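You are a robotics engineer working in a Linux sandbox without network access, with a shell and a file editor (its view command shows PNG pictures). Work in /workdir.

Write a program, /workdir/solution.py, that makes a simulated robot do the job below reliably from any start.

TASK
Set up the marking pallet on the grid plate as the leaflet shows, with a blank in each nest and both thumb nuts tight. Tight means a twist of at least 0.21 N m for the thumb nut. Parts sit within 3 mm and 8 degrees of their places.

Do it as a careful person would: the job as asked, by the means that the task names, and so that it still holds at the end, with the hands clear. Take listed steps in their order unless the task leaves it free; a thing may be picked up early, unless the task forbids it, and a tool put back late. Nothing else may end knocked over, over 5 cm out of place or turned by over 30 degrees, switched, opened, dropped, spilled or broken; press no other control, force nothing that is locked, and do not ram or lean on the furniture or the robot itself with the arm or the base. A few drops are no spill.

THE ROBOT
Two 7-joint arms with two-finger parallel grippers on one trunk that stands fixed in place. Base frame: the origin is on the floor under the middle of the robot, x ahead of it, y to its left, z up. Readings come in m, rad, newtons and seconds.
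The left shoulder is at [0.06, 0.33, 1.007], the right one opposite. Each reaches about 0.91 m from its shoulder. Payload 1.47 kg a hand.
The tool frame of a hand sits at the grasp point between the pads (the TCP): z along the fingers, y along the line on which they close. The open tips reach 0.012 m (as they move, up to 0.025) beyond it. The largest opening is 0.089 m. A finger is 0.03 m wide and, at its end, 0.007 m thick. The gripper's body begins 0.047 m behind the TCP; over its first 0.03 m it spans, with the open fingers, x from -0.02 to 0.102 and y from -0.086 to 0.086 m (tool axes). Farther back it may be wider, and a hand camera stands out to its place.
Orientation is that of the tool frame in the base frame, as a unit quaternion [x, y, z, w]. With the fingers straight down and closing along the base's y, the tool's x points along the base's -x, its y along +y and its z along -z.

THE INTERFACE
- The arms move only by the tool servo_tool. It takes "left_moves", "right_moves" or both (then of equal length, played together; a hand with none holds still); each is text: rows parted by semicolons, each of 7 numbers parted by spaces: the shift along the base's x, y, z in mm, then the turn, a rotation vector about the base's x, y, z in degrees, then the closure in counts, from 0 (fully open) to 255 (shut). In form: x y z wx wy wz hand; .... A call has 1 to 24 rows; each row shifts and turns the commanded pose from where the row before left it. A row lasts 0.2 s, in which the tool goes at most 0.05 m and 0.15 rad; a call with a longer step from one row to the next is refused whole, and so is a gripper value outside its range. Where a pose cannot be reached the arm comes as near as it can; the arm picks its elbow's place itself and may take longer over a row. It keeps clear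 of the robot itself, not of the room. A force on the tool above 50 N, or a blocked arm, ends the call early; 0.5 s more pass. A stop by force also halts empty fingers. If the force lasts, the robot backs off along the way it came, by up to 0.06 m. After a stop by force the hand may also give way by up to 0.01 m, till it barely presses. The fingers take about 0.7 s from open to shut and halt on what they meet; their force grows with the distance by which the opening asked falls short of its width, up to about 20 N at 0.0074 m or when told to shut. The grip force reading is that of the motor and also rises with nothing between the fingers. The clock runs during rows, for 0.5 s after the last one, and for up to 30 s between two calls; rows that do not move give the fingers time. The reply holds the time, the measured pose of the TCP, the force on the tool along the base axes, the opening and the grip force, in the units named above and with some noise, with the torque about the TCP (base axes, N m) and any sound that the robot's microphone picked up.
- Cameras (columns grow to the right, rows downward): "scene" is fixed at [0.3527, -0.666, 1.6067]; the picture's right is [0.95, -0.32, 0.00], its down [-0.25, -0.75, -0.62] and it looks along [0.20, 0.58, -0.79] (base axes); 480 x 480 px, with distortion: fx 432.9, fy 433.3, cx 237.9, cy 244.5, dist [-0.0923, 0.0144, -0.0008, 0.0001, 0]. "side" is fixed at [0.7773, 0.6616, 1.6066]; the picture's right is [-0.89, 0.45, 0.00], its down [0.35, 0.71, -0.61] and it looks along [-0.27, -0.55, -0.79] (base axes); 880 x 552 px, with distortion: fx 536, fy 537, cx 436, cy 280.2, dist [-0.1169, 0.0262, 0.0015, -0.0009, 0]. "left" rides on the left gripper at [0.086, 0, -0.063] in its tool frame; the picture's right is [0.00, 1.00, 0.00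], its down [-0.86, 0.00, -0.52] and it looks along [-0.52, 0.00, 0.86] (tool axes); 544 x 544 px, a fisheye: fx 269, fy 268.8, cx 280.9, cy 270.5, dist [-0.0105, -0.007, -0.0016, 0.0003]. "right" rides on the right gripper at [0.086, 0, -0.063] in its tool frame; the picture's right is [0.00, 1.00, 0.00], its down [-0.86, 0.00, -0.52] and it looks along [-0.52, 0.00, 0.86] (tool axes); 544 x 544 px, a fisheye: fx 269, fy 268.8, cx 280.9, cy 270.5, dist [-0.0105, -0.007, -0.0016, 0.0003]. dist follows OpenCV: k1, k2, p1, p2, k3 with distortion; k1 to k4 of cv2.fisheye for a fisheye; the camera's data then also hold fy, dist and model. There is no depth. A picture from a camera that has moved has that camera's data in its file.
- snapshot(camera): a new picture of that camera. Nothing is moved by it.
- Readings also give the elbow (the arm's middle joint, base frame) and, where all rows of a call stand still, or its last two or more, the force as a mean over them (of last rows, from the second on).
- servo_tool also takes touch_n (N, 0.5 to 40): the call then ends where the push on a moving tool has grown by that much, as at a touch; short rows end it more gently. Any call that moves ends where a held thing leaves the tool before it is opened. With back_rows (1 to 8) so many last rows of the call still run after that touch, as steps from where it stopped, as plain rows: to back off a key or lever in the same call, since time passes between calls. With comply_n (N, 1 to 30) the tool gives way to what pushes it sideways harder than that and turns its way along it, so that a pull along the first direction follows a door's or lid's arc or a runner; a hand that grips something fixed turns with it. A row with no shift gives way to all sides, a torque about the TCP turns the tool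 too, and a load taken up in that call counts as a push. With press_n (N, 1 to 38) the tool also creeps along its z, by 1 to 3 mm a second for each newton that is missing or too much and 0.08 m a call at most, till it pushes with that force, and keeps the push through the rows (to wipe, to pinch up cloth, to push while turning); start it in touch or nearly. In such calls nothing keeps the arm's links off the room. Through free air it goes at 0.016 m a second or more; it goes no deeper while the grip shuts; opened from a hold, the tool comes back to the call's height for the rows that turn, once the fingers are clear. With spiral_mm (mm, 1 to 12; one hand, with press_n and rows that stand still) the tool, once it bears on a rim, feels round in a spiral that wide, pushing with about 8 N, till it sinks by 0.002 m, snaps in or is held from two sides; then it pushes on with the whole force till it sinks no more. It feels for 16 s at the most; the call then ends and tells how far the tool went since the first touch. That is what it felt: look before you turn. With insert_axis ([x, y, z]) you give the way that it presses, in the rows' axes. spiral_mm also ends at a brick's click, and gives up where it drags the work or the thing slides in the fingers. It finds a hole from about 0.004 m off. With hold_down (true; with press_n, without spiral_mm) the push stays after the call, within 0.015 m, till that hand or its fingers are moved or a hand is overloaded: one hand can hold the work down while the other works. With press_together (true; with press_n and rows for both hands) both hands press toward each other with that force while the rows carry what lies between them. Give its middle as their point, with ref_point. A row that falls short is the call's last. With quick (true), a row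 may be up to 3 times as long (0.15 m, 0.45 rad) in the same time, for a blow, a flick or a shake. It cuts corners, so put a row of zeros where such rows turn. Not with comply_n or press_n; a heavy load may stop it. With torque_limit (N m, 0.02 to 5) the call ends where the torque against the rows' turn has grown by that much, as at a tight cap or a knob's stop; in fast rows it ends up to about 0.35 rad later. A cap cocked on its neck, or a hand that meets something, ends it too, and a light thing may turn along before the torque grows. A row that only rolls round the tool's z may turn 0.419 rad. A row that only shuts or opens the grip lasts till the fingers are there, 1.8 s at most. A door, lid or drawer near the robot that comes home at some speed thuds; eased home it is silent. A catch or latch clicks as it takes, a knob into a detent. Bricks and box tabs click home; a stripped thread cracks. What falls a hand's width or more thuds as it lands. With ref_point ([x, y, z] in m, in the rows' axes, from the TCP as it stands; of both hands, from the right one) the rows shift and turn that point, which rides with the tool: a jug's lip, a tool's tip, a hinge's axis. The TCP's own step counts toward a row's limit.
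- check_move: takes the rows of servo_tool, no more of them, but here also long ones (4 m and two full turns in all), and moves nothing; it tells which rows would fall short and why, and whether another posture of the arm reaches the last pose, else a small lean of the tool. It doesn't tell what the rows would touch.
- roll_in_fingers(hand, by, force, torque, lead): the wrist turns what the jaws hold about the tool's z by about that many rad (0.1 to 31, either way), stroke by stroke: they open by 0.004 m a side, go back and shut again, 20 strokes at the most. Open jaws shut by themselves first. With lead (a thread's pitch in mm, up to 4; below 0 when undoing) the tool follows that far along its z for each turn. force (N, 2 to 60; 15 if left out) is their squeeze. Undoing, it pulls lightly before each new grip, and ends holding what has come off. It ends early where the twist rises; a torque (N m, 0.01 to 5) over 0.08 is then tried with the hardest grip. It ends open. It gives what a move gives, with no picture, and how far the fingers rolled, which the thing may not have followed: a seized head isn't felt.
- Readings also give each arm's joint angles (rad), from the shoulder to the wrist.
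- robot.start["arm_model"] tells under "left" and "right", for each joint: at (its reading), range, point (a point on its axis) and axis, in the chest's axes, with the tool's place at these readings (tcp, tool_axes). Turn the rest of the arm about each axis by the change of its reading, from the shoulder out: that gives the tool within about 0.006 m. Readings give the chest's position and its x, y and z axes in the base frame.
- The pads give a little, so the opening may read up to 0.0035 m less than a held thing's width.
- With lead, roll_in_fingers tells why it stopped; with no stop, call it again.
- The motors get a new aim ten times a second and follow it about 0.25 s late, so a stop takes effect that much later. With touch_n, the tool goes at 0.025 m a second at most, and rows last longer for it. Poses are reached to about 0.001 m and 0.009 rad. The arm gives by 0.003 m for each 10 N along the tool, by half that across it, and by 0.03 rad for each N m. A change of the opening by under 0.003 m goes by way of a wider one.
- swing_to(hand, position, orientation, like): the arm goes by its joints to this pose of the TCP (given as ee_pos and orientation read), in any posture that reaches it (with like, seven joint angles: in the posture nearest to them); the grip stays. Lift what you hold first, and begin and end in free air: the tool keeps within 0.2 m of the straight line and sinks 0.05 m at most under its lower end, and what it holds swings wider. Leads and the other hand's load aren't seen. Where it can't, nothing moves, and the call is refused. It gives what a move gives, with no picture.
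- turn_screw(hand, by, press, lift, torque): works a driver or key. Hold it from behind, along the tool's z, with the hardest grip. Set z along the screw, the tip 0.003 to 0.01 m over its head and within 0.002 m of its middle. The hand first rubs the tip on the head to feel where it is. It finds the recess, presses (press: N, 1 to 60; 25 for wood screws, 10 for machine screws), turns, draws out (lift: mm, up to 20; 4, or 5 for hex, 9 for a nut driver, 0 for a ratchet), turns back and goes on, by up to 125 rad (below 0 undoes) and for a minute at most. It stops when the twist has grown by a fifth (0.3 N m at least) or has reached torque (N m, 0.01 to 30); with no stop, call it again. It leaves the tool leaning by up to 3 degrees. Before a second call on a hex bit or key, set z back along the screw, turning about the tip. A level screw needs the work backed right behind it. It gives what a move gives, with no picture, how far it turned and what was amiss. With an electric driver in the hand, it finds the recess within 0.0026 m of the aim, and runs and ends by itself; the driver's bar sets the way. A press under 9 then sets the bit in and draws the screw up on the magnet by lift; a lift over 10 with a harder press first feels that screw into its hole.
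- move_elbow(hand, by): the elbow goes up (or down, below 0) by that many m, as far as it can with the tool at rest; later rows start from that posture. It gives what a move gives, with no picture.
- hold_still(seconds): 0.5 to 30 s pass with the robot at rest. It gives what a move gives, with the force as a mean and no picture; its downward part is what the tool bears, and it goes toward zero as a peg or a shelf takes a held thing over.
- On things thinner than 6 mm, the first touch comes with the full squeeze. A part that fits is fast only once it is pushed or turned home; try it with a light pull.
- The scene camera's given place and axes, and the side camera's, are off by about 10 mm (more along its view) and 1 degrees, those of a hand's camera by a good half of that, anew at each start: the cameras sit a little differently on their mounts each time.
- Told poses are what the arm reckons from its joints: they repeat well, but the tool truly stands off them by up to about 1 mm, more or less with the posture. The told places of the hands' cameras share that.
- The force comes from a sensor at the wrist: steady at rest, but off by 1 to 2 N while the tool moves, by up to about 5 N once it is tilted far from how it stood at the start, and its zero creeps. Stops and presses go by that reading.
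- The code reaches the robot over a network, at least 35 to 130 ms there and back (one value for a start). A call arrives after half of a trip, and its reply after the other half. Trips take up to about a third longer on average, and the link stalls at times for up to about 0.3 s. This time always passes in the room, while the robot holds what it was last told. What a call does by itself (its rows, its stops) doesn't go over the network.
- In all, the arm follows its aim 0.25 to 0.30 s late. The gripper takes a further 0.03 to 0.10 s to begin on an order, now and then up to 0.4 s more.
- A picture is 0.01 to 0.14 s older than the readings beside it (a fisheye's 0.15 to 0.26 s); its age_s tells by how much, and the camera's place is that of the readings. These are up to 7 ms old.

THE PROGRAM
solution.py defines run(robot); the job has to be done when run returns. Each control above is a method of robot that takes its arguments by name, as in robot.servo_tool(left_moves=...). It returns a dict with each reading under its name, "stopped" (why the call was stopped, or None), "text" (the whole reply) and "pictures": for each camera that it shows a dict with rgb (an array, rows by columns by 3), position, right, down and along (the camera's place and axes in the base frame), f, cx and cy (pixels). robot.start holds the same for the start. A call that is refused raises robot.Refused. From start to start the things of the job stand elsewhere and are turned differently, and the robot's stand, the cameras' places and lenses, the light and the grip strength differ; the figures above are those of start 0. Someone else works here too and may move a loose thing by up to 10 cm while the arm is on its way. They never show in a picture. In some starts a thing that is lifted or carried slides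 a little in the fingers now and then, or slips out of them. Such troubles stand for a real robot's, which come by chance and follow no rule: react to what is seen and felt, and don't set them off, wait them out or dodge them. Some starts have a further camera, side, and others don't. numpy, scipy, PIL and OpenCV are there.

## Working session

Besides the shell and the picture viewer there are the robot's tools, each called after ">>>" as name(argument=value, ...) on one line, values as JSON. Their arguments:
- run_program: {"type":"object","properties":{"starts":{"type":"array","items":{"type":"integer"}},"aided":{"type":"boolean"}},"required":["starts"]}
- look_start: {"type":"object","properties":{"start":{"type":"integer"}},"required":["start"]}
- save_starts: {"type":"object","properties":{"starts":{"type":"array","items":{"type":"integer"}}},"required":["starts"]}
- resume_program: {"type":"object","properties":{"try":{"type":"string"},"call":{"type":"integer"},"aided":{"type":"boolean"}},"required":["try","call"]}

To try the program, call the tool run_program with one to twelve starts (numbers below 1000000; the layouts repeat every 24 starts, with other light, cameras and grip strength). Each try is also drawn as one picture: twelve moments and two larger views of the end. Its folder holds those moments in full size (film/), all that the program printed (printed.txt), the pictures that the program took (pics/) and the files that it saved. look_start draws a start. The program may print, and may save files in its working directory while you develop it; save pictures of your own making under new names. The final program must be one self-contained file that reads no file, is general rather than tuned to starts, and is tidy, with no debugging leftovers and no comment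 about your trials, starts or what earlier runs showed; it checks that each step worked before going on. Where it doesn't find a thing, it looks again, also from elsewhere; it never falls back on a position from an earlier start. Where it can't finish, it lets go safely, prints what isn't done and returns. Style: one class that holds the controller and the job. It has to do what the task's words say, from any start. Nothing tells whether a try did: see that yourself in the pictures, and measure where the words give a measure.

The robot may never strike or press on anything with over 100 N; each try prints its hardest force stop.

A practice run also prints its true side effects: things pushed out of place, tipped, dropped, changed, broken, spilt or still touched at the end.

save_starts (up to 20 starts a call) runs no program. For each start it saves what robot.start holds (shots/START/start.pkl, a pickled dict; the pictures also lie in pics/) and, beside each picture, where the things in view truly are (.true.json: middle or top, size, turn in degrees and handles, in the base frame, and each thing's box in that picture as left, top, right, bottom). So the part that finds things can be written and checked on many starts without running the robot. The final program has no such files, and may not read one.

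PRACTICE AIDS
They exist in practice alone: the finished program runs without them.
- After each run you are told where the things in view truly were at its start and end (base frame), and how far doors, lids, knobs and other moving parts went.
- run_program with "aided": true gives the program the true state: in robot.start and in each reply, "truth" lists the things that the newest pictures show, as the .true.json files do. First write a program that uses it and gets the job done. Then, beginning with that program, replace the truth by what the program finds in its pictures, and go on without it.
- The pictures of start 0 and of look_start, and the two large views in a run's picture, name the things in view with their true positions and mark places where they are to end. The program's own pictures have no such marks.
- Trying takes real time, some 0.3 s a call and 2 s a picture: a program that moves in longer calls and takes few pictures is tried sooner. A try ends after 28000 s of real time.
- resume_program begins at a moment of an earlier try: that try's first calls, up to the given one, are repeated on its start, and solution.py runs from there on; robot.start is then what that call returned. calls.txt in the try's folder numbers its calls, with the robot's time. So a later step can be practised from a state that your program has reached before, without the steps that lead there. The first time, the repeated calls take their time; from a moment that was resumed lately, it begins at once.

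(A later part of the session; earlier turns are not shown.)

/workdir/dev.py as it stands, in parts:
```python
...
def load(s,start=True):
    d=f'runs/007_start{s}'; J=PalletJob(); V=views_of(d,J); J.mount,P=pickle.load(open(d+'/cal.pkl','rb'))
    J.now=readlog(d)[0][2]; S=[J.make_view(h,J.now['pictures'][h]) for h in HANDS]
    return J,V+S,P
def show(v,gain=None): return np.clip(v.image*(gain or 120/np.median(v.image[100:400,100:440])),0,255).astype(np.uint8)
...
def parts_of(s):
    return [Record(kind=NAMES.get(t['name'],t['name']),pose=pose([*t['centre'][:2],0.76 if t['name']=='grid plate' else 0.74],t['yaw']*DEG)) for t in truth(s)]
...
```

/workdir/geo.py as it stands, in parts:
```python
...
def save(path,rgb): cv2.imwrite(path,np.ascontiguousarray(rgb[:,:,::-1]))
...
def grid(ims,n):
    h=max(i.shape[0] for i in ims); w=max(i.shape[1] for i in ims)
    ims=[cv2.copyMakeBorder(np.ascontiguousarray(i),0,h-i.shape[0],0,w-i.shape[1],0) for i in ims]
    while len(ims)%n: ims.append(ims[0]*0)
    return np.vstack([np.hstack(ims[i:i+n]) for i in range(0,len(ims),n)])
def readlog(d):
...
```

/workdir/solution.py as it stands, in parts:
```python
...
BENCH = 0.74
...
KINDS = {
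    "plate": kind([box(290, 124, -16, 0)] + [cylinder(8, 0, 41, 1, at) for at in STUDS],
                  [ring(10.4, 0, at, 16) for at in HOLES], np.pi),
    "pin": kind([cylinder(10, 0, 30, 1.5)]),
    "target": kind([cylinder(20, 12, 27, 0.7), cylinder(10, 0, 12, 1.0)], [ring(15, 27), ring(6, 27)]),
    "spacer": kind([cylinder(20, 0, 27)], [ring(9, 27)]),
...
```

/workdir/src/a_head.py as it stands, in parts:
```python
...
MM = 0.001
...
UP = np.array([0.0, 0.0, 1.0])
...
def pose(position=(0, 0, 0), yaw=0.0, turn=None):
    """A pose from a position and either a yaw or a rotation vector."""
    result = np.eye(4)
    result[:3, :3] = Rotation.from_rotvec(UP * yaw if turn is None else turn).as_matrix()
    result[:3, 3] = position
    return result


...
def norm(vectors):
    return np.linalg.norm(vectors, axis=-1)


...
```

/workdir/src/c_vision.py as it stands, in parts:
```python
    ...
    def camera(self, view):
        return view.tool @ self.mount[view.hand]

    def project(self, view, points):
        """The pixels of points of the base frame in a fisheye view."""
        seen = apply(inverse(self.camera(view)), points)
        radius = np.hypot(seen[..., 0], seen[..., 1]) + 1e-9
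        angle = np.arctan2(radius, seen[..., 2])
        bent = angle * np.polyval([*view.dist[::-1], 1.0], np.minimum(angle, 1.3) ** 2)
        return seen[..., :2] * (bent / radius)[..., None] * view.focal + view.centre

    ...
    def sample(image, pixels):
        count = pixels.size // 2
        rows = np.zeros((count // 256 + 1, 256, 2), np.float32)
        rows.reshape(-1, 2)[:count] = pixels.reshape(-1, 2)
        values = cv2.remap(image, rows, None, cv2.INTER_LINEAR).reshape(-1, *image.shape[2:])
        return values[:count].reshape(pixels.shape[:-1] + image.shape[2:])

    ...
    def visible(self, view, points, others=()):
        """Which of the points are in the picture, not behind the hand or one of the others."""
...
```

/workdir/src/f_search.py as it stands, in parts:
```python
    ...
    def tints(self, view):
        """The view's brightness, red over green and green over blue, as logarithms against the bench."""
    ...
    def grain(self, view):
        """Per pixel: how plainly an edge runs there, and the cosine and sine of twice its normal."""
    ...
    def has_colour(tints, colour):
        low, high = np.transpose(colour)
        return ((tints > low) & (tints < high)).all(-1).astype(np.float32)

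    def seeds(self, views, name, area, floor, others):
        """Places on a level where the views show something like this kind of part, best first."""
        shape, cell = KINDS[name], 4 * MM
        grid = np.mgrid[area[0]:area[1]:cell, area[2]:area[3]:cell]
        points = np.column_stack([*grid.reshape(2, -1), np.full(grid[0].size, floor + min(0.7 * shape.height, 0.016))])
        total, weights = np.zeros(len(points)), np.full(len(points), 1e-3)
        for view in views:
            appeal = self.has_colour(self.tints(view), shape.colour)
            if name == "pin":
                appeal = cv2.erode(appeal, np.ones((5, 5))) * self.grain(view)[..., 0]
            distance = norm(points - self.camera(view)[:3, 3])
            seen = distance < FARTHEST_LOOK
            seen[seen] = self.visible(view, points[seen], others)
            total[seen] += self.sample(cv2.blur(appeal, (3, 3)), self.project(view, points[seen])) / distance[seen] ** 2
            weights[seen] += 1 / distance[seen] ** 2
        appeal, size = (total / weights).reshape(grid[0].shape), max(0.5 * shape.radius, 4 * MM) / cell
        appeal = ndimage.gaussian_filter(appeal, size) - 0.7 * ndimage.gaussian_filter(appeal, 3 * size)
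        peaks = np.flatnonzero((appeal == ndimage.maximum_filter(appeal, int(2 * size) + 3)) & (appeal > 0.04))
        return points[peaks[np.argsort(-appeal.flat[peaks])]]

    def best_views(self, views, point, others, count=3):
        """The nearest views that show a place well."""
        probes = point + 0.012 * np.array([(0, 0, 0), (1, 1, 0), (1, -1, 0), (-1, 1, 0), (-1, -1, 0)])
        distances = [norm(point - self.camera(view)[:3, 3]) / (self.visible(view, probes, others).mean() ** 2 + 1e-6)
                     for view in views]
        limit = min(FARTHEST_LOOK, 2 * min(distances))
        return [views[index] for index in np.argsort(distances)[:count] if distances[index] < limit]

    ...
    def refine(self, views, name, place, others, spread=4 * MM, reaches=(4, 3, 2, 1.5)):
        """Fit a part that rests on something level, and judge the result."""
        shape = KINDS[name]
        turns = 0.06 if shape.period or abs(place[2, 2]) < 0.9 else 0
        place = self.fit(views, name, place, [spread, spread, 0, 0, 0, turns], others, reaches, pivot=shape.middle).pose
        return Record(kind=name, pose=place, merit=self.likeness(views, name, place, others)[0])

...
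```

```bash
cd /workdir; cat geo.py | head -80; cat > t10.py <<'E'
from dev import *
import time
for s in map(int,sys.argv[1:]):
    J,V,P=load(s); T=[q for q in parts_of(s) if q.kind=='pin']
    known=[Record(**k) for k in pickle.load(open(f'runs/007_start{s}/known.pkl','rb')) if k['kind']!='pin']
    S=J.seeds(V,'pin',WORK_AREA,BENCH,known); out=f'{s} nseeds {len(S)} '
    for q in T:
        d=norm(S[:,:2]-q.pose[:2,3]); i=d.argmin()
        ch=J.best_views(V,q.pose[:3,3]+UP*.016,known)
        m=J.refine(ch,'pin',q.pose,known) if ch else None
        out+=f'| {q.pose[:2,3]} #{i} d{d[i]*1000:.0f} v{len(ch)} m{m.merit if m else 0:.2f} '
    print(out)
E
python t10.py 0 1 3 5 7 8 10 11 13 15 19 22
```

```text
import pickle,cv2,numpy as np,json,glob
def L(s): return pickle.load(open(f'/workdir/shots/{s}/start.pkl','rb'))
def loadpic(path):
    p=json.load(open(path.replace('.png','.json')))
    for k in ('position','right','down','along','dist'): p[k]=np.array(p[k],float)
    p['rgb']=cv2.imread(path)[:,:,::-1].copy(); return p
def K(p): return np.array([[p['f'],0,p['cx']],[0,p['fy'],p['cy']],[0,0,1.]])
def Rm(p): return np.array([p['right'],p['down'],p['along']],float)
def ray(p,uv):
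    uv=np.array(uv,float).reshape(-1,1,2)
    if p['model']=='fisheye': n=cv2.fisheye.undistortPoints(uv,K(p),np.array(p['dist'],float))
    else: n=cv2.undistortPoints(uv,K(p),np.array(p['dist'],float))
    n=n.reshape(-1,2); d=np.c_[n,np.ones(len(n))]@Rm(p)
    return d/np.linalg.norm(d,axis=1,keepdims=True)
def proj(p,P):
    P=np.array(P,float); sh=P.shape[:-1]
    q=(P.reshape(-1,3)-p['position'])@Rm(p).T
    k=p['dist']
    if p['model']=='fisheye':
        r=np.hypot(q[:,0],q[:,1])+1e-12; t=np.arctan2(r,q[:,2]); t2=t*t
        td=t*(1+t2*(k[0]+t2*(k[1]+t2*(k[2]+t2*k[3]))))
        x=q[:,0]/r*td; y=q[:,1]/r*td
    else:
        a=q[:,0]/q[:,2]; b=q[:,1]/q[:,2]; r2=a*a+b*b; g=1+r2*(k[0]+r2*(k[1]+r2*k[4]))
        x=a*g+2*k[2]*a*b+k[3]*(r2+2*a*a); y=b*g+k[2]*(r2+2*b*b)+2*k[3]*a*b
    return np.stack([p['f']*x+p['cx'],p['fy']*y+p['cy']],-1).reshape(sh+(2,))
def onz(p,uv,z):
    d=ray(p,uv); return p['position']+d*((z-p['position'][2])/d[:,2:3])
def tri(obs):
    A=np.zeros((3,3));b=np.zeros(3)
    for p,uv in obs:
        d=ray(p,uv)[0]; M=np.eye(3)-np.outer(d,d); A+=M; b+=M@p['position']
    return np.linalg.solve(A,b)
def warp(p,o,ex,ey,w,h,res):
    u,v=np.meshgrid(np.arange(w),np.arange(h))
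    P=np.array(o)+u[...,None]*res*np.array(ex)+v[...,None]*res*np.array(ey)
    m=proj(p,P).astype(np.float32)
    return cv2.remap(p['rgb'],m[...,0],m[...,1],cv2.INTER_CUBIC)
def save(path,rgb): cv2.imwrite(path,np.ascontiguousarray(rgb[:,:,::-1]))
def truth(s):
    T={}
    for f in glob.glob(f'/workdir/shots/{s}/pics/*.true.json'):
        for t in json.load(open(f))['things']: T[(t['name'],tuple(t['centre']))]=t
    return list(T.values())
def grid(ims,n):
    h=max(i.shape[0] for i in ims); w=max(i.shape[1] for i in ims)
    ims=[cv2.copyMakeBorder(np.ascontiguousarray(i),0,h-i.shape[0],0,w-i.shape[1],0) for i in ims]
    while len(ims)%n: ims.append(ims[0]*0)
    return np.vstack([np.hstack(ims[i:i+n]) for i in range(0,len(ims),n)])
def readlog(d):
    out=[]
    with open(d+'/log.pkl','rb') as f:
        while True:
            try: n,kw,r,t=pickle.load(f)
            except Exception: break
            for p in r['pictures'].values(): p['rgb']=cv2.imdecode(p['rgb'],-1)
            out.append((n,kw,r,t))
    return out
from scipy.spatial.transform import Rotation as Rot
def corr(p,e):
    q=dict(p); R=Rm(p); q['position']=p['position']+R.T@e[:3]
    R2=Rot.from_rotvec(e[3:6]).as_matrix().T@R; q['right'],q['down'],q['along']=R2; return q
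def elev(p,xy,half=0.025,z0=0.732,z1=0.81,res=0.0002):
    """picture rectified on the upright plane through xy that faces the camera; ticks every 5 mm"""
    d=np.array([*(np.array(xy)-p['position'][:2]),0]); d/=np.linalg.norm(d); r=np.array([d[1],-d[0],0])
    im=warp(p,np.array([*xy,z1])-r*half,r,[0,0,-1],int(2*half/res),int((z1-z0)/res),res)
    im=np.clip(im*(150/np.median(im)),0,255).astype(np.uint8)
    for z in np.arange(0.74,z1,0.005):
        v=int((z1-z)/res); im[v,:12 if round(z*1000)%10 else 25]=(255,255,0)
    for u in np.arange(0,2*half,0.005): im[-12:,int(u/res)]=(255,255,0)
    return im
0 nseeds 721 | [ 0.76 -0.15] #66 d8 v3 m0.39 | [ 0.72 -0.38] #4 d3 v2 m0.41 | [ 0.73 -0.28] #41 d10 v3 m0.53 | [ 0.64 -0.23] #36 d5 v3 m0.39 | [ 0.79 -0.23] #23 d4 v3 m0.55 | [0.84 0.07] #124 d5 v3 m0.37 
1 nseeds 752 | [ 0.62 -0.13] #78 d9 v3 m0.48 | [ 0.51 -0.04] #121 d11 v3 m0.42 | [ 0.46 -0.08] #138 d21 v3 m0.32 | [ 0.77 -0.13] #64 d6 v3 m0.45 | [ 0.63 -0.28] #33 d3 v3 m0.45 | [ 0.43 -0.21] #24 d4 v3 m0.46 
3 nseeds 703 | [ 0.46 -0.21] #65 d4 v3 m0.45 | [ 0.3  -0.13] #43 d8 v3 m0.39 | [ 0.27 -0.2 ] #58 d2 v3 m0.32 | [ 0.64 -0.15] #106 d8 v3 m0.45 | [ 0.43 -0.25] #27 d2 v3 m0.47 | [ 0.29 -0.02] #75 d16 v3 m0.40 
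5 nseeds 749 | [ 0.59 -0.35] #51 d4 v3 m0.43 | [ 0.47 -0.41] #11 d3 v3 m0.45 | [ 0.58 -0.17] #92 d11 v3 m0.45 | [ 0.69 -0.38] #55 d2 v3 m0.37 | [ 0.5  -0.16] #103 d15 v3 m0.32 | [ 0.56 -0.41] #17 d1 v3 m0.44 
7 nseeds 687 | [ 0.71 -0.21] #33 d3 v3 m0.51 | [ 0.61 -0.04] #72 d4 v3 m0.34 | [ 0.63 -0.13] #66 d9 v3 m0.48 | [ 0.79 -0.17] #71 d4 v3 m0.47 | [ 0.52 -0.35] #0 d1 v3 m0.54 | [ 0.72 -0.14] #24 d2 v3 m0.48 
8 nseeds 780 | [ 0.71 -0.28] #105 d6 v3 m0.38 | [ 0.52 -0.15] #94 d4 v3 m0.45 | [ 0.55 -0.41] #4 d1 v2 m0.44 | [ 0.7  -0.19] #50 d7 v3 m0.48 | [ 0.73 -0.32] #17 d2 v3 m0.40 | [ 0.64 -0.24] #97 d8 v3 m0.31 
10 nseeds 630 | [ 0.59 -0.11] #33 d2 v3 m0.50 | [0.43 0.13] #99 d4 v3 m0.46 | [ 0.58 -0.18] #31 d5 v3 m0.50 | [ 0.8  -0.18] #30 d3 v3 m0.48 | [0.71 0.02] #68 d6 v3 m0.38 | [0.45 0.08] #74 d5 v3 m0.44 
11 nseeds 807 | [ 0.55 -0.37] #24 d3 v2 m0.43 | [0.81 0.03] #143 d13 v3 m0.38 | [ 0.92 -0.18] #11 d17 v1 m0.23 | [ 0.66 -0.34] #56 d3 v3 m0.42 | [ 0.56 -0.03] #106 d11 v3 m0.49 | [ 0.73 -0.29] #45 d3 v3 m0.48 
13 nseeds 835 | [ 0.7  -0.19] #49 d7 v3 m0.43 | [ 0.62 -0.2 ] #53 d8 v3 m0.45 | [ 0.65 -0.28] #38 d7 v3 m0.45 | [ 0.77 -0.19] #31 d4 v3 m0.45 | [ 0.45 -0.08] #29 d4 v3 m0.47 | [ 0.61 -0.27] #40 d6 v3 m0.51 
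15 nseeds 724 | [ 0.64 -0.28] #73 d4 v3 m0.44 | [ 0.61 -0.32] #59 d2 v3 m0.50 | [ 0.57 -0.18] #86 d9 v3 m0.46 | [ 0.51 -0.36] #5 d2 v3 m0.46 | [ 0.67 -0.16] #67 d5 v3 m0.51 | [0.44 0.02] #46 d1 v3 m0.52 
19 nseeds 608 | [ 0.57 -0.1 ] #56 d8 v3 m0.56 | [ 0.69 -0.04] #71 d6 v3 m0.47 | [ 0.52 -0.13] #43 d4 v3 m0.51 | [ 0.57 -0.19] #61 d6 v3 m0.46 | [ 0.41 -0.33] #4 d6 v3 m0.48 | [ 0.69 -0.  ] #81 d3 v3 m0.47 
22 nseeds 636 | [0.64 0.04] #33 d4 v3 m0.32 | [0.61 0.12] #38 d1 v3 m0.42 | [ 0.58 -0.08] #109 d5 v3 m0.49 | [ 0.49 -0.14] #15 d3 v3 m0.51 | [ 0.73 -0.23] #20 d5 v3 m0.47 | [ 0.57 -0.31] #11 d3 v3 m0.49 
```

```bash
cd /workdir; cat > t11.py <<'E'
from dev import *
s=int(sys.argv[1]); J,V,P=load(s); ims=[]
for i in map(int,sys.argv[2].split(',')):
    ims+=[show(V[i])]
for i in map(int,sys.argv[2].split(',')):
    g=J.grain(V[i]); ims+=[np.repeat((g[...,:1]*255).astype(np.uint8),3,2)]
save('v/a.png',grid(ims,len(ims)//2))
E
python t11.py 8 0,1,2
```

```text
(no output)
```

View /workdir/v/a.png

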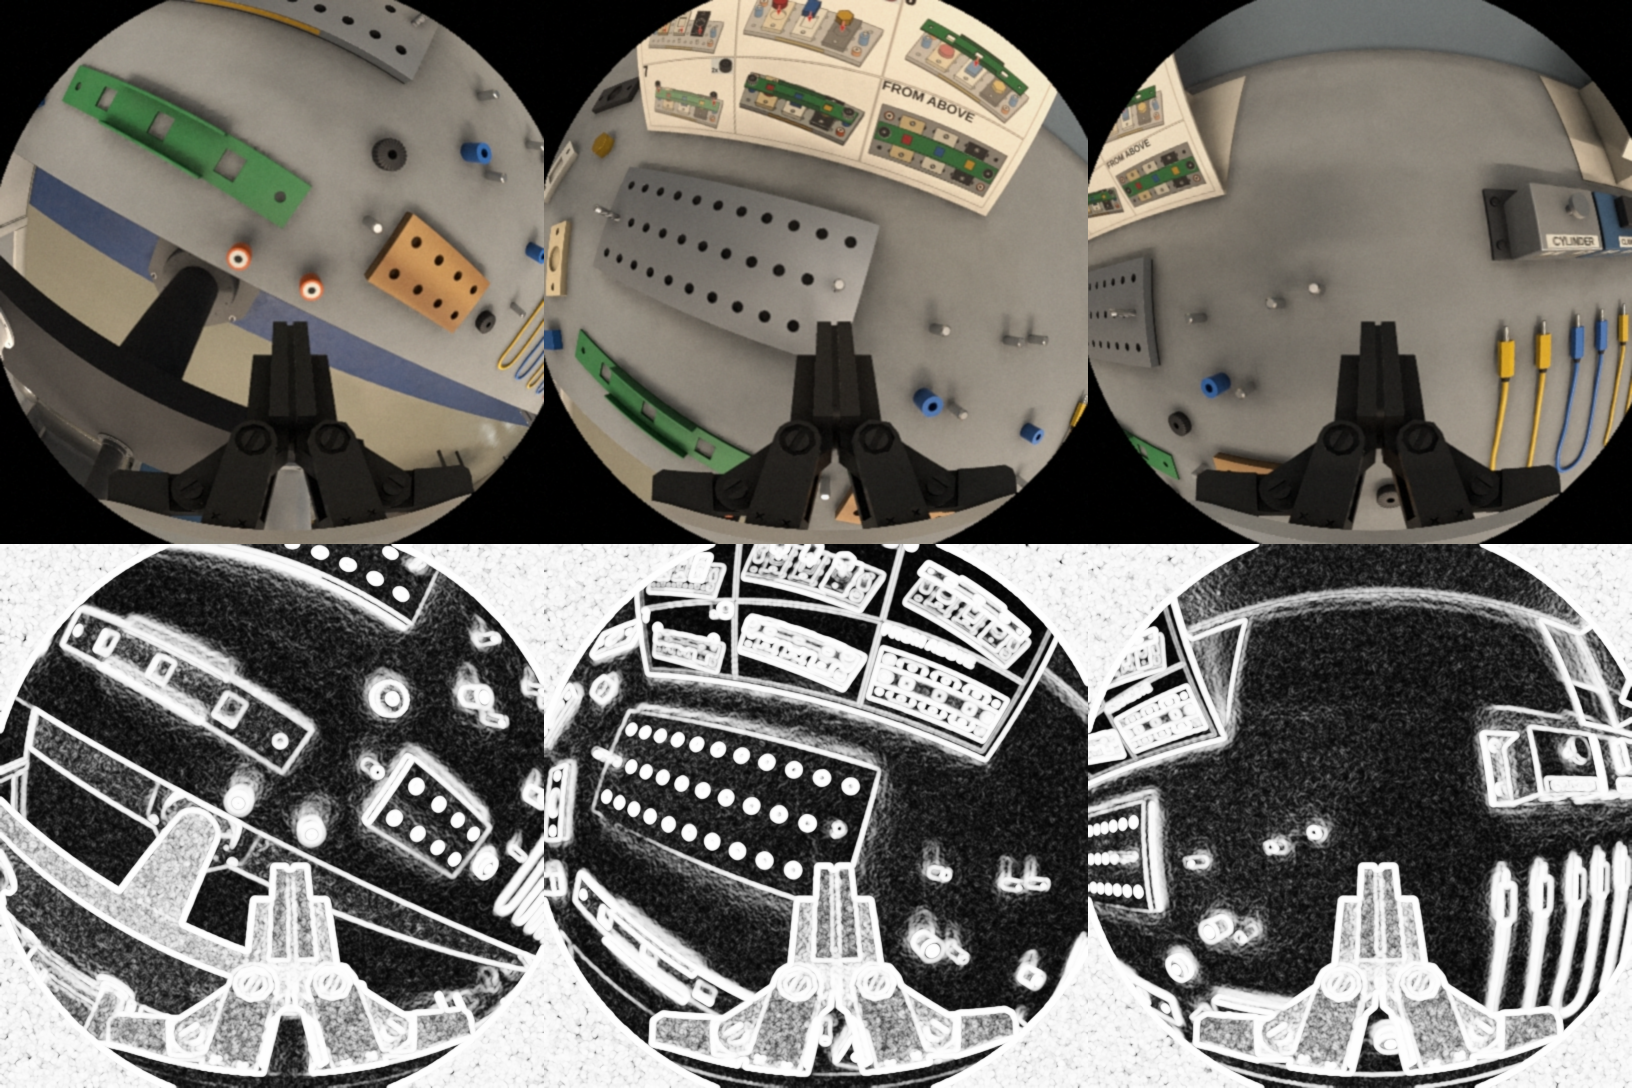

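```bash
cd /workdir; python - <<'E'
import re
p='src/f_search.py'; s=open(p).read()
a=s.index('    def seeds('); b=s.index('    def best_views(')
s=s[:a]+'''    def seeds(self, views, name, area, level, others):
        """Places on a level where all views show something like this kind of part, best first."""
        shape = KINDS[name]
        cell = min(4 * MM, shape.radius / 2)
        grid = np.mgrid[area[0]:area[1]:cell, area[2]:area[3]:cell]
        points = np.column_stack([*grid.reshape(2, -1), np.full(grid[0].size, level)])
        total, weights = np.zeros(len(points)), np.full(len(points), 1e-3)
        for view in views:
            appeal = self.has_colour(self.tints(view), shape.colour)
            if name == "pin":
                grain = cv2.GaussianBlur(self.grain(view), (0, 0), 3)
                appeal = cv2.erode(appeal, np.ones((5, 5))) * (grain[..., 0] - norm(grain[..., 1:]))
                appeal *= np.clip(1 - cv2.GaussianBlur(grain[..., 0], (0, 0), 12), 0, 1)
            distance = norm(points - self.camera(view)[:3, 3])
            seen = distance < FARTHEST_LOOK
            seen[seen] = self.visible(view, points[seen], others)
            total[seen] += self.sample(cv2.blur(appeal, (3, 3)), self.project(view, points[seen])) / distance[seen] ** 2
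            weights[seen] += 1 / distance[seen] ** 2
        appeal, size = (total / weights).reshape(grid[0].shape), max(0.5 * shape.radius, 4 * MM) / cell
        appeal = ndimage.gaussian_filter(appeal, size) - 0.7 * ndimage.gaussian_filter(appeal, 3 * size)
        peaks = np.flatnonzero((appeal == ndimage.maximum_filter(appeal, int(2 * size) + 3)) & (appeal > 0.02))
        return points[peaks[np.argsort(-appeal.flat[peaks])]]

'''+s[b:]
open(p,'w').write(s)
E
sed -i "s/WORK_AREA,BENCH,known/WORK_AREA,BENCH+0.027,known/; s/out+=f'| {q.pose\[:2,3\]} /out+=f'| /" t10.py; time python t10.py 0 1 3 5 7 8 10 11 13 15 19 22
```

```text
0 nseeds 677 | #6 d4 v3 m0.39 | #1 d2 v2 m0.41 | #0 d3 v3 m0.53 | #3 d3 v3 m0.39 | #2 d2 v3 m0.55 | #13 d4 v3 m0.37 
1 nseeds 867 | #1 d3 v3 m0.48 | #17 d1 v3 m0.42 | #19 d3 v3 m0.32 | #0 d2 v3 m0.45 | #3 d2 v3 m0.45 | #2 d1 v3 m0.46 
3 nseeds 817 | #2 d2 v3 m0.45 | #3 d2 v3 m0.39 | #24 d2 v3 m0.32 | #1 d2 v3 m0.45 | #0 d2 v3 m0.47 | #64 d3 v3 m0.40 
5 nseeds 661 | #1 d1 v3 m0.43 | #0 d2 v3 m0.45 | #2 d1 v3 m0.45 | #4 d3 v3 m0.37 | #74 d5 v3 m0.32 | #7 d2 v3 m0.44 
7 nseeds 619 | #0 d1 v3 m0.51 | #5 d1 v3 m0.34 | #4 d3 v3 m0.48 | #1 d4 v3 m0.47 | #2 d2 v3 m0.54 | #3 d4 v3 m0.48 
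8 nseeds 856 | #7 d1 v3 m0.38 | #31 d5 v3 m0.45 | #5 d1 v2 m0.44 | #0 d2 v3 m0.48 | #2 d1 v3 m0.40 | #1 d0 v3 m0.31 
10 nseeds 553 | #2 d2 v3 m0.50 | #6 d1 v3 m0.46 | #3 d2 v3 m0.50 | #0 d3 v3 m0.48 | #4 d1 v3 m0.38 | #9 d2 v3 m0.44 
11 nseeds 798 | #2 d0 v2 m0.43 | #11 d2 v3 m0.38 | #3 d4 v1 m0.23 | #6 d2 v3 m0.42 | #0 d2 v3 m0.49 | #1 d2 v3 m0.48 
13 nseeds 813 | #5 d1 v3 m0.43 | #4 d1 v3 m0.45 | #0 d1 v3 m0.45 | #3 d2 v3 m0.45 | #1 d2 v3 m0.47 | #2 d2 v3 m0.51 
15 nseeds 760 | #5 d2 v3 m0.44 | #4 d3 v3 m0.50 | #8 d2 v3 m0.46 | #0 d1 v3 m0.46 | #1 d3 v3 m0.51 | #2 d2 v3 m0.52 
19 nseeds 511 | #2 d1 v3 m0.56 | #1 d2 v3 m0.47 | #10 d1 v3 m0.51 | #4 d2 v3 m0.46 | #0 d2 v3 m0.48 | #3 d2 v3 m0.47 
22 nseeds 619 | #3 d2 v3 m0.32 | #5 d0 v3 m0.42 | #22 d1 v3 m0.49 | #1 d1 v3 m0.51 | #2 d2 v3 m0.47 | #0 d1 v3 m0.49 
real	0m45.103s
user	1m4.132s
sys	0m3.763s
```

```bash
cd /workdir; ls runs; sed -n 1,70p runs/009_start3/printed.txt | cut -c1-230; cat x/e2.py | cut -c1-220 | tail -45
```

```text
003_start3
004_start3
006_start11
006_start3
007_start0
007_start1
007_start10
007_start11
007_start13
007_start15
007_start19
007_start22
007_start3
007_start5
007_start7
007_start8
008_start3
009_start3
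010_start3
011_start3
012_start3
013_start3
014_start3
round nest fit [ 0.21 -0.7   0.    0.    0.   -6.48] 0.94
down           t268.5 p[588.1 357.7 766.3] F[-0.2 -0.1  0.3] M[ 0.02 -0.02  0.  ] o66.0 g0.1  
shut           t270.1 p[588.1 357.6 766.4] F[-0.6  0.   0.1] M[-0.04 -0.06 -0.01] o49.9 g19.6  
lifted         t272.4 p[588.3 359.  855.4] F[-0.1  0.3 -0.6] M[-0.06  0.    0.  ] o49.9 g19.8  
plate [-0.05 -0.9   0.51  0.    0.   -6.03] 0.77 865
held [0.01 0.09 0.   0.   2.28 0.  ] 0.72 443
over           t278.8 p[556.5 -17.7 807.3] F[ 0.3  0.  -0.8] M[-0.02  0.05  0.  ] o49.9 g20.4  
touch          t282.3 p[557.6 -18.1 786.6] F[0.3 0.3 0.4] M[-0.11  0.04  0.02] o49.9 g19.9  stopped in row 14 (left hand): TOUCH
   above goal [ 0.92  0.28 -0.31]
press          t283.7 p[557.9 -18.5 786.6] F[-2.6  2.1 10.5] M[-0.01  0.23  0.15] o49.9 g20.1  
   above goal [ 1.22 -0.12 -0.31]
opened         t286.0 p[557.3 -17.6 786.2] F[-1.7  2.8  0.8] M[-0.09 -0.01 -0.03] o56.1 g0.1  
left           t287.5 p[556.  -18.1 810.2] F[-0.2  1.  -0.5] M[0.   0.05 0.  ] o56.3 g0.0  
oblong nest fit [-0.03 -0.46  0.    0.    0.    2.23] 0.92
down           t296.2 p[492.8 501.7 765.5] F[0.1 0.6 0.5] M[-0.1   0.02  0.  ] o65.6 g0.0  
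shut           t298.1 p[492.8 501.6 765.6] F[0.1 0.1 0.5] M[-0.02  0.01 -0.01] o49.9 g20.1  
lifted         t300.3 p[492.4 501.6 855.1] F[-0.2  0.4 -0.9] M[-0.07 -0.02 -0.01] o49.9 g20.0  
plate [ 0.05 -1.19  0.35  0.    0.   -3.94] 0.7 828
held [-0.11 -0.13  0.    0.    0.43  0.  ] 0.83 472
over           t308.6 p[523.3  48.5 805.6] F[ 0.1  0.5 -1. ] M[-0.09  0.02 -0.01] o49.9 g19.6  
touch          t311.9 p[524.   48.2 785.7] F[ 0.3  0.5 -0.3] M[-0.08  0.04 -0.01] o49.9 g20.3  stopped in row 13 (left hand): TOUCH
   above goal [ 0.12 -0.65 -0.25]
press          t313.3 p[524.4  48.1 785.6] F[-0.8  2.2  8.2] M[-0.01  0.31 -0.09] o49.9 g19.6  
   above goal [ 0.52 -0.75 -0.35]
opened         t315.6 p[524.4  48.2 785.7] F[-0.4  0.8  0. ] M[-0.13 -0.05  0.  ] o56.3 g0.0  
left           t317.0 p[523.6  48.1 810.6] F[-0.2  0.4  0.2] M[-0.07 -0.01  0.  ] o56.3 g0.1  
hexagon nest fit [  0.17  -0.5    0.     0.     0.   -13.85] 0.71
down           t325.3 p[387.7 470.5 765.6] F[-0.1  0.1  0.1] M[-0.03 -0.01 -0.01] o65.6 g0.1  
shut           t326.9 p[387.6 470.4 765.5] F[0.4 0.5 0.1] M[-0.1   0.04  0.01] o49.9 g19.9  
lifted         t329.1 p[386.9 471.1 856.1] F[-0.1  0.2 -0.9] M[-0.04 -0.01 -0.01] o49.9 g19.9  
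plate [-0.01 -1.09  0.18  0.    0.   -3.57] 0.73 438
held [ 0.14 -0.17  0.    0.   13.88  0.  ] 0.54 443
over           t337.0 p[491.  116.  805.8] F[ 0.1  0.5 -0.6] M[-0.07  0.03  0.  ] o49.9 g19.8  
touch          t340.2 p[492.  115.6 786.8] F[0.2 0.7 0.4] M[-0.1  -0.03 -0.01] o49.9 g20.0  stopped in row 13 (left hand): TOUCH
   above goal [ 0.8  -0.77  1.12]
press          t341.7 p[492.  115.6 786.7] F[-1.5  1.   8.5] M[ 0.19 -0.02  0.1 ] o49.9 g20.2  
   above goal [ 0.8  -0.77  1.02]
opened         t343.5 p[492.1 115.3 786.8] F[ 0.  -1.2 -0.5] M[-0.07 -0.03  0.02] o56.3 g0.0  
left           t345.0 p[491.3 115.7 811.7] F[ 0.9 -1.4 -0.6] M[-0.04  0.01 -0.02] o56.1 g0.1  
round blank fit [ 0.65 -0.14  0.    0.    0.    0.  ] 0.83
down           t352.6 p[305.3 393.4 774.8] F[0.3 0.3 0.4] M[-0.06  0.05  0.  ] o51.7 g0.1  
shut           t354.5 p[305.2 393.2 774.9] F[0.2 0.3 0.5] M[-0.03  0.01  0.  ] o36.1 g20.2  
lifted         t356.7 p[304.1 392.7 865.9] F[-0.1  0.6 -0.7] M[-0.1  -0.01 -0.01] o36.1 g20.0  
plate [-0.04 -0.34  0.31  0.    0.   -5.45] 0.68 554
held [-0.34 -0.02  0.    0.   23.84  0.  ] 0.94 101
over           t364.2 p[557.1 -17.7 813.7] F[ 0.1  0.  -0.4] M[ 0.    0.01 -0.01] o36.1 g20.1  
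touch          t366.7 p[557.4 -17.9 802.6] F[0.3 0.6 0.1] M[-0.06  0.03 -0.01] o36.1 g20.0  stopped in row 10 (left hand): TOUCH
   above goal [0.26 0.01 1.39]
press          t368.2 p[558.2 -18.2 802.3] F[-2.   1.6  9.3] M[ 0.01  0.07 -0.01] o36.1 g20.4  
   above goal [ 1.06 -0.29  1.09]
opened         t370.6 p[558.1 -18.2 802.5] F[ 0.1  0.4 -0.1] M[-0.07  0.03  0.  ] o42.9 g0.1  
left           t372.1 p[557.  -17.9 826.2] F[-0.1  0.1 -0.2] M[-0.03 -0.02 -0.01] o42.9 g0.2  
oblong blank fit [ -0.02  -0.24   0.     0.     0.   -18.9 ] 0.62
down           t381.6 p[719.2 388.2 776.2] F[-0.4  1.2  0.2] M[-0.18 -0.05 -0.01] o44.0 g0.1  
shut           t383.2 p[719.2 388.4 776.5] F[0.4 0.  0.2] M[-0.04  0.05 -0.02] o27.9 g19.9  
lifted         t385.5 p[719.5 388.8 865.6] F[ 0.3  0.2 -0.7] M[-0.04  0.06 -0.02] o27.9 g19.4  
plate [-0.23 -0.85  0.21  0.    0.   -3.94] 0.66 644
held [-0.1   0.31  0.    0.   44.87  0.  ] 0.82 100
over           t392.1 p[524.6  49.4 814.6] F[ 0.2  0.5 -0.5] M[-0.08  0.04  0.  ] o27.9 g20.5  
touch          t394.5 p[525.1  49.2 803.2] F[-0.1  0.5  0.3] M[-0.07 -0.01 -0.01] o27.9 g19.7  stopped in row 9 (left hand): TOUCH
   above goal [0.87 0.05 0.49]
press          t396.0 p[525.2  48.9 803. ] F[-2.5  2.5  9.5] M[-0.02  0.05 -0.01] o27.9 g20.5  
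   above goal [ 0.97 -0.25  0.29]
opened         t398.2 p[525.2  48.9 803.2] F[0.  0.5 0. ] M[-0.09 -0.01 -0.01] o35.2 g0.0  
left           t399.7 p[524.4  49.4 826.8] F[ 0.5  0.  -0.2] M[-0.01  0.07 -0.01] o35.2 g0.1  
hexagon blank fit [  1.    -1.47   0.     0.     0.   -21.9 ] 0.57
down           t407.0 p[477.  366.4 775.2] F[0.3 0.5 0.2] M[-0.08  0.05 -0.01] o48.4 g0.0  
shut           t408.6 p[476.9 366.4 775.2] F[ 0.1  0.2 -0.1] M[-0.03  0.03 -0.01] o31.9 g19.9  
lifted         t411.0 p[478.9 366.5 866.4] F[0.1 0.6 0. ] M[-0.11  0.02 -0.01] o0.0 g15.8  stopped in row 8 (left hand): the held thing left the tool; the commanded pose is now the measured one
plate [-0.56 -1.26 -0.92  0.    0.   -3.06] 0.7 510
        G=tool_pose(apply(T,[*offset,tip+J.tip_length(width)]),yaw,0)
        J.follow(h,[pose([0,0,.035])@G,G],step=0.02,still=1); J.say(h,'down')
        J.closure[h]=255; J.follow(h,[],still=4); J.say(h,'shut'); held=inverse(J.tool(h))@T; held[1,3]=0
        J.follow(h,[pose([0,0,.09])@G],step=0.02,still=3); J.say(h,'lifted'); J.snapshot(h)
        return held
    def over(J,h,name,held,local,gap):
        goal=J.P@local
        if not KINDS[name].period: 
            goal=goal@pose(yaw=J.want-np.arctan2((goal@inverse(held))[1,0],(goal@inverse(held))[0,0])); local=inverse(J.P)@goal
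        T=goal@inverse(held); J.go(h,pose([0,0,0.89-T[2,3]])@T,0); J.go(h,pose([0,0,gap+0.01])@T)
        v=J.snapshot(h); inhand=Record(kind=name,pose=v.tool@held)
        f=J.fit([v],'plate',J.P,[.002,.002,.001,0,0,.01],J.placed+[inhand]); print('plate',f.change*1000,round(f.support,2),f.count)
        g=J.fit([v],name,v.tool@held,[.002,.001,0,0,0.05,0],axes=v.tool[:3,:3]); print('held',g.change*1000,round(g.support,2),g.count)
        T=f.pose@local@inverse(held); J.follow(h,[pose([0,0,gap])@T],still=3); J.say(h,'over')
        J.placed.append(Record(kind=name,pose=J.P@local))
        return T
    def push(J,h,T,extra=0.006,touch=6):
        J.follow(h,[pose([0,0,-extra])@T],step=0.002,touch_n=touch); J.say(h,'touch'); print('   above goal',(J.tool(h)[:3,3]-T[:3,3])*1000)
        for k in range(4):
            J.follow(h,[],still=4,press_n=10); J.say(h,'press');print('   above goal',(J.tool(h)[:3,3]-T[:3,3])*1000)
            if J.now[h+'_wrist_force'][2]>7: break
    def leave(J,h,width):
        J.set_opening(h,width+0.007); J.follow(h,[],still=3); J.say(h,'opened')
        T=J.tool(h); J.follow(h,[pose([0,0,0.03])@T],step=0.01); J.say(h,'left'); J.follow(h,[pose([0,0,0.88-T[2,3]])@T],still=1)
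MOUNT={"right":np.array([[0.009445, -0.85601, -0.51686, 0.086057], [0.999931, 0.011706, -0.001114, -0.002699], [0.007004, -0.516813, 0.856061, -0.061164], [0.0, 0.0, 0.0, 1.0]]),"left":np.array([[0.003097, -0.852378, -0.
TR= [('grid plate', [0.524, 0.05], 116.0), ('locating pin', [0.459, -0.208], 26.0), ('locating pin', [0.297, -0.132], 36.0), ('locating pin', [0.274, -0.204], -158.0), ('locating pin', [0.641, -0.149], 10.0), ('locating 
def T0(n): return [pose([*c,0.74],y*DEG) for m,c,y in TR if m==n]
def run(robot):
    J=X(Recorder(robot)); J.mount=MOUNT; J.P=pose([0.524,0.05,0.76],116*DEG); J.placed=[]
    h='left'; Y=yaw_of(J.P)
    def do(name,tn,tip,w,period,local,gap,phase=np.pi/2):
        T=T0(tn)[0]; yaw=J.yaw_for(h,T[:2,3],yaw_of(T)+phase,period) if period else None
        held=J.pick(h,name,T,tip,w,yaw); J.want=J.yaw_for(h,J.P[:2,3],Y+np.pi/2,np.pi)
        if period:
            k=np.round(wrap(J.want-np.arctan2(*(J.P@local@inverse(held))[1::-1,0]))/period); local=local@pose(yaw=k*period)
        G=J.over(h,name,held,local,gap); J.push(h,G); J.leave(h,w); J.snapshot(h)
    for n,x in (('round',-75),('oblong',0),('hexagon',75)): do(n+' nest',n+' nest',0.003,0.05,np.pi,pose([x*MM,0,0]),0.02)
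    do('round blank','cylinder cap',0.011,0.036,0,pose([-.075,0,.006]),0.012)
    do('oblong blank','spool cover',0.011,0.028,np.pi,pose([0,0,.006]),0.012)
    do('hexagon blank','gland blank',0.011,0.032,np.pi/3,pose([.075,0,.006]),0.012)
    do('mask','marking mask',0.004,0.044,np.pi,pose([0,0,.026]),0.02,0)
    J.park(h); h='right'
    held=J.pick(h,'nut',pose([.615,-.19,.74]),0.003,0.028); J.want=J.outward(h,J.P[:2,3])
    G=J.over(h,'nut',held,pose([-.125,0,.032]),0.014)
    J.follow(h,[G],step=0.002,touch_n=3); J.say(h,'touch'); print('   above goal',(J.tool(h)[:3,3]-G[:3,3])*1000)
```

```bash
cd /workdir; cat > t12.py <<'E'
from geo import *
np.set_printoptions(suppress=True,precision=1,linewidth=170)
L=readlog('runs/009_start3'); prev=L[0][2]
for n,kw,r,t in L[1:42]:
    if n=='servo_tool':
        h='left' if 'left_moves' in kw else 'right'
        rows=np.array([[float(x) for x in q.split()] for q in kw[h+'_moves'].split(';')])
        still=int((np.abs(rows[:,:6]).sum(1)==0).sum())
        print(h,len(rows),'still',still,'last',rows[len(rows)-still-1,:3],'dt %.1f'%(r['time_s']-prev['time_s']),'meas-sum',1000*(np.array(r[h+'_ee_pos'])-prev[h+'_ee_pos'])-rows[:,:3].sum(0),[k for k in kw if 'moves' not in k])
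    else: print(n, 1000*(np.array(r['left_ee_pos'])-prev['left_ee_pos']))
    if 'left_ee_pos' in r: prev=r
print(L[5][2]['text'])
E
python t12.py
```

```text
left 9 still 0 last [ 11.6 -25.4 -13.3] dt 2.5 meas-sum [-0.3  0.   0.6] []
left 4 still 2 last [  0.1  -0.  -20.3] dt 1.4 meas-sum [ 0.   0.2 -0.9] []Traceback (most recent call last):
  File "/workdir/t12.py", line 10, in <module>
    else: print(n, 1000*(np.array(r['left_ee_pos'])-prev['left_ee_pos']))
                                  ~^^^^^^^^^^^^^^^
KeyError: 'left_ee_pos'
```

```bash
cd /workdir; sed -i "s/else: print(n, 1000.*/else: print(n, list(r))/" t12.py; python t12.py | cut -c1-200
```

```text
left 9 still 0 last [ 11.6 -25.4 -13.3] dt 2.5 meas-sum [-0.3  0.   0.6] []
left 4 still 2 last [  0.1  -0.  -20.3] dt 1.4 meas-sum [ 0.   0.2 -0.9] []
snapshot ['stopped', 'text', 'taken', 'pictures']
left 5 still 1 last [  0.    0.  -17.5] dt 1.9 meas-sum [-0.1 -0.6  0.7] []
left 4 still 4 last [0. 0. 0.] dt 1.6 meas-sum [ 0.  -0.1  0.1] []
left 8 still 3 last [ 0.   0.1 17.8] dt 2.3 meas-sum [ 0.1  0.7 -0.2] []
snapshot ['stopped', 'text', 'taken', 'pictures']
left 11 still 0 last [-14.1 -34.3   3.1] dt 3.1 meas-sum [-0.3 -0.4 -0.6] []
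left 5 still 2 last [  0.1   0.1 -24.3] dt 1.7 meas-sum [ 0.2 -0.  -0. ] []
snapshot ['stopped', 'text', 'taken', 'pictures']
left 4 still 3 last [-0.6 -1.1 -9.5] dt 1.6 meas-sum [-0.2  0.7  0.4] []
left 14 still 0 last [ 0.  -0.  -1.9] dt 3.5 meas-sum [0.9 0.3 5.7] ['touch_n']
left 4 still 4 last [0. 0. 0.] dt 1.4 meas-sum [ 0.3 -0.4  0. ] ['press_n']
left 3 still 3 last [0. 0. 0.] dt 2.3 meas-sum [-0.6  0.9 -0.4] []
left 4 still 0 last [0.  0.  7.5] dt 1.5 meas-sum [-1.3 -0.5 -6. ] []
left 3 still 1 last [ 0.7  0.2 34.9] dt 1.2 meas-sum [ 0.8 -0.3  1. ] []
snapshot ['stopped', 'text', 'taken', 'pictures']
left 17 still 0 last [-20.5  23.5  -1.4] dt 4.2 meas-sum [-0.2 -0.6 -1. ] []
left 4 still 2 last [  0.1   0.3 -19.5] dt 1.5 meas-sum [0.3 0.6 0.4] []
snapshot ['stopped', 'text', 'taken', 'pictures']
left 5 still 1 last [  0.    0.  -17.5] dt 1.8 meas-sum [-0.2  0.2 -0.1] []
left 4 still 4 last [0. 0. 0.] dt 1.9 meas-sum [ 0.  -0.1  0.1] []
left 8 still 3 last [ 0. -0. 18.] dt 2.2 meas-sum [-0.6  0.1 -0.5] []
snapshot ['stopped', 'text', 'taken', 'pictures']
left 13 still 0 last [-13.4 -36.2   2.7] dt 4.2 meas-sum [ 0.9 -0.4 -0.1] []
left 5 still 2 last [ -0.3   0.1 -24.8] dt 2.4 meas-sum [-0.1  0.5  0.8] []
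snapshot ['stopped', 'text', 'taken', 'pictures']
left 4 still 3 last [  0.2  -1.6 -10.4] dt 1.7 meas-sum [-0.6 -0.4 -0.4] []
left 13 still 0 last [ 0.  0. -2.] dt 3.3 meas-sum [ 0.1 -0.7  5.7] ['touch_n']
left 4 still 4 last [0. 0. 0.] dt 1.4 meas-sum [ 0.4 -0.1 -0.1] ['press_n']
left 3 still 3 last [0. 0. 0.] dt 2.3 meas-sum [0.  0.1 0.1] []
left 4 still 0 last [0.  0.  7.5] dt 1.4 meas-sum [-0.8 -0.1 -5.1] []
left 3 still 1 last [ 0.4  0.1 34.7] dt 1.3 meas-sum [0.5 0.7 0.2] []
snapshot ['stopped', 'text', 'taken', 'pictures']
left 14 still 0 last [-22.8  20.2  -1.7] dt 3.7 meas-sum [-0.6 -0.6 -0.2] []
left 4 still 2 last [  0.3   0.3 -19.9] dt 1.4 meas-sum [-0.2 -0.1 -0.3] []
snapshot ['stopped', 'text', 'taken', 'pictures']
left 5 still 1 last [  0.    0.  -17.5] dt 1.9 meas-sum [ 0.5 -0.  -0. ] []
left 4 still 4 last [0. 0. 0.] dt 1.6 meas-sum [-0.1 -0.1 -0.1] []
left 8 still 3 last [-0.1  0.  18. ] dt 2.2 meas-sum [-0.3  0.6  0.5] []
snapshot ['stopped', 'text', 'taken', 'pictures']
time_s: 270.1
left_ee_pos: [0.5881, 0.3576, 0.7664]
left_orientation: [0.96, -0.281, 0.0, 0.0]
left_wrist_force: [-0.6, 0.0, 0.1]
left_mean force: [-0.19, 0.11, 0.24]
left_wrist_torque: [-0.04, -0.06, -0.01]
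left_opening: 0.0499
left_grip_force: 19.6
left_joint angles: [0.51, 0.588, -0.593, 1.983, 0.492, 0.717, -0.956]
left_elbow: [0.2478, 0.2589, 1.2269]
right_ee_pos: [0.419, -0.5603, 0.9805]
right_orientation: [0.96, -0.279, 0.001, 0.0]
right_wrist_force: [-0.2, -0.4, -0.1]
right_mean force: [-0.14, -0.38, -0.05]
right_wrist_torque: [0.05, -0.02, 0.0]
right_opening: 0.0268
right_grip_force: 0.0
right_joint angles: [0.463, -0.274, -0.951, 2.162, -0.244, 1.15, 0.195]
right_elbow: [0.0339, -0.3909, 1.297]
left joints allow a turn about the tool's z of: [3.142, -4.363]
chest position: [0.0, -0.0, 1.007]
chest axes: [[1.0, 0.0, 0.0], [0.0, 1.0, 0.0], [0.0, 0.0, 1.0]]
```

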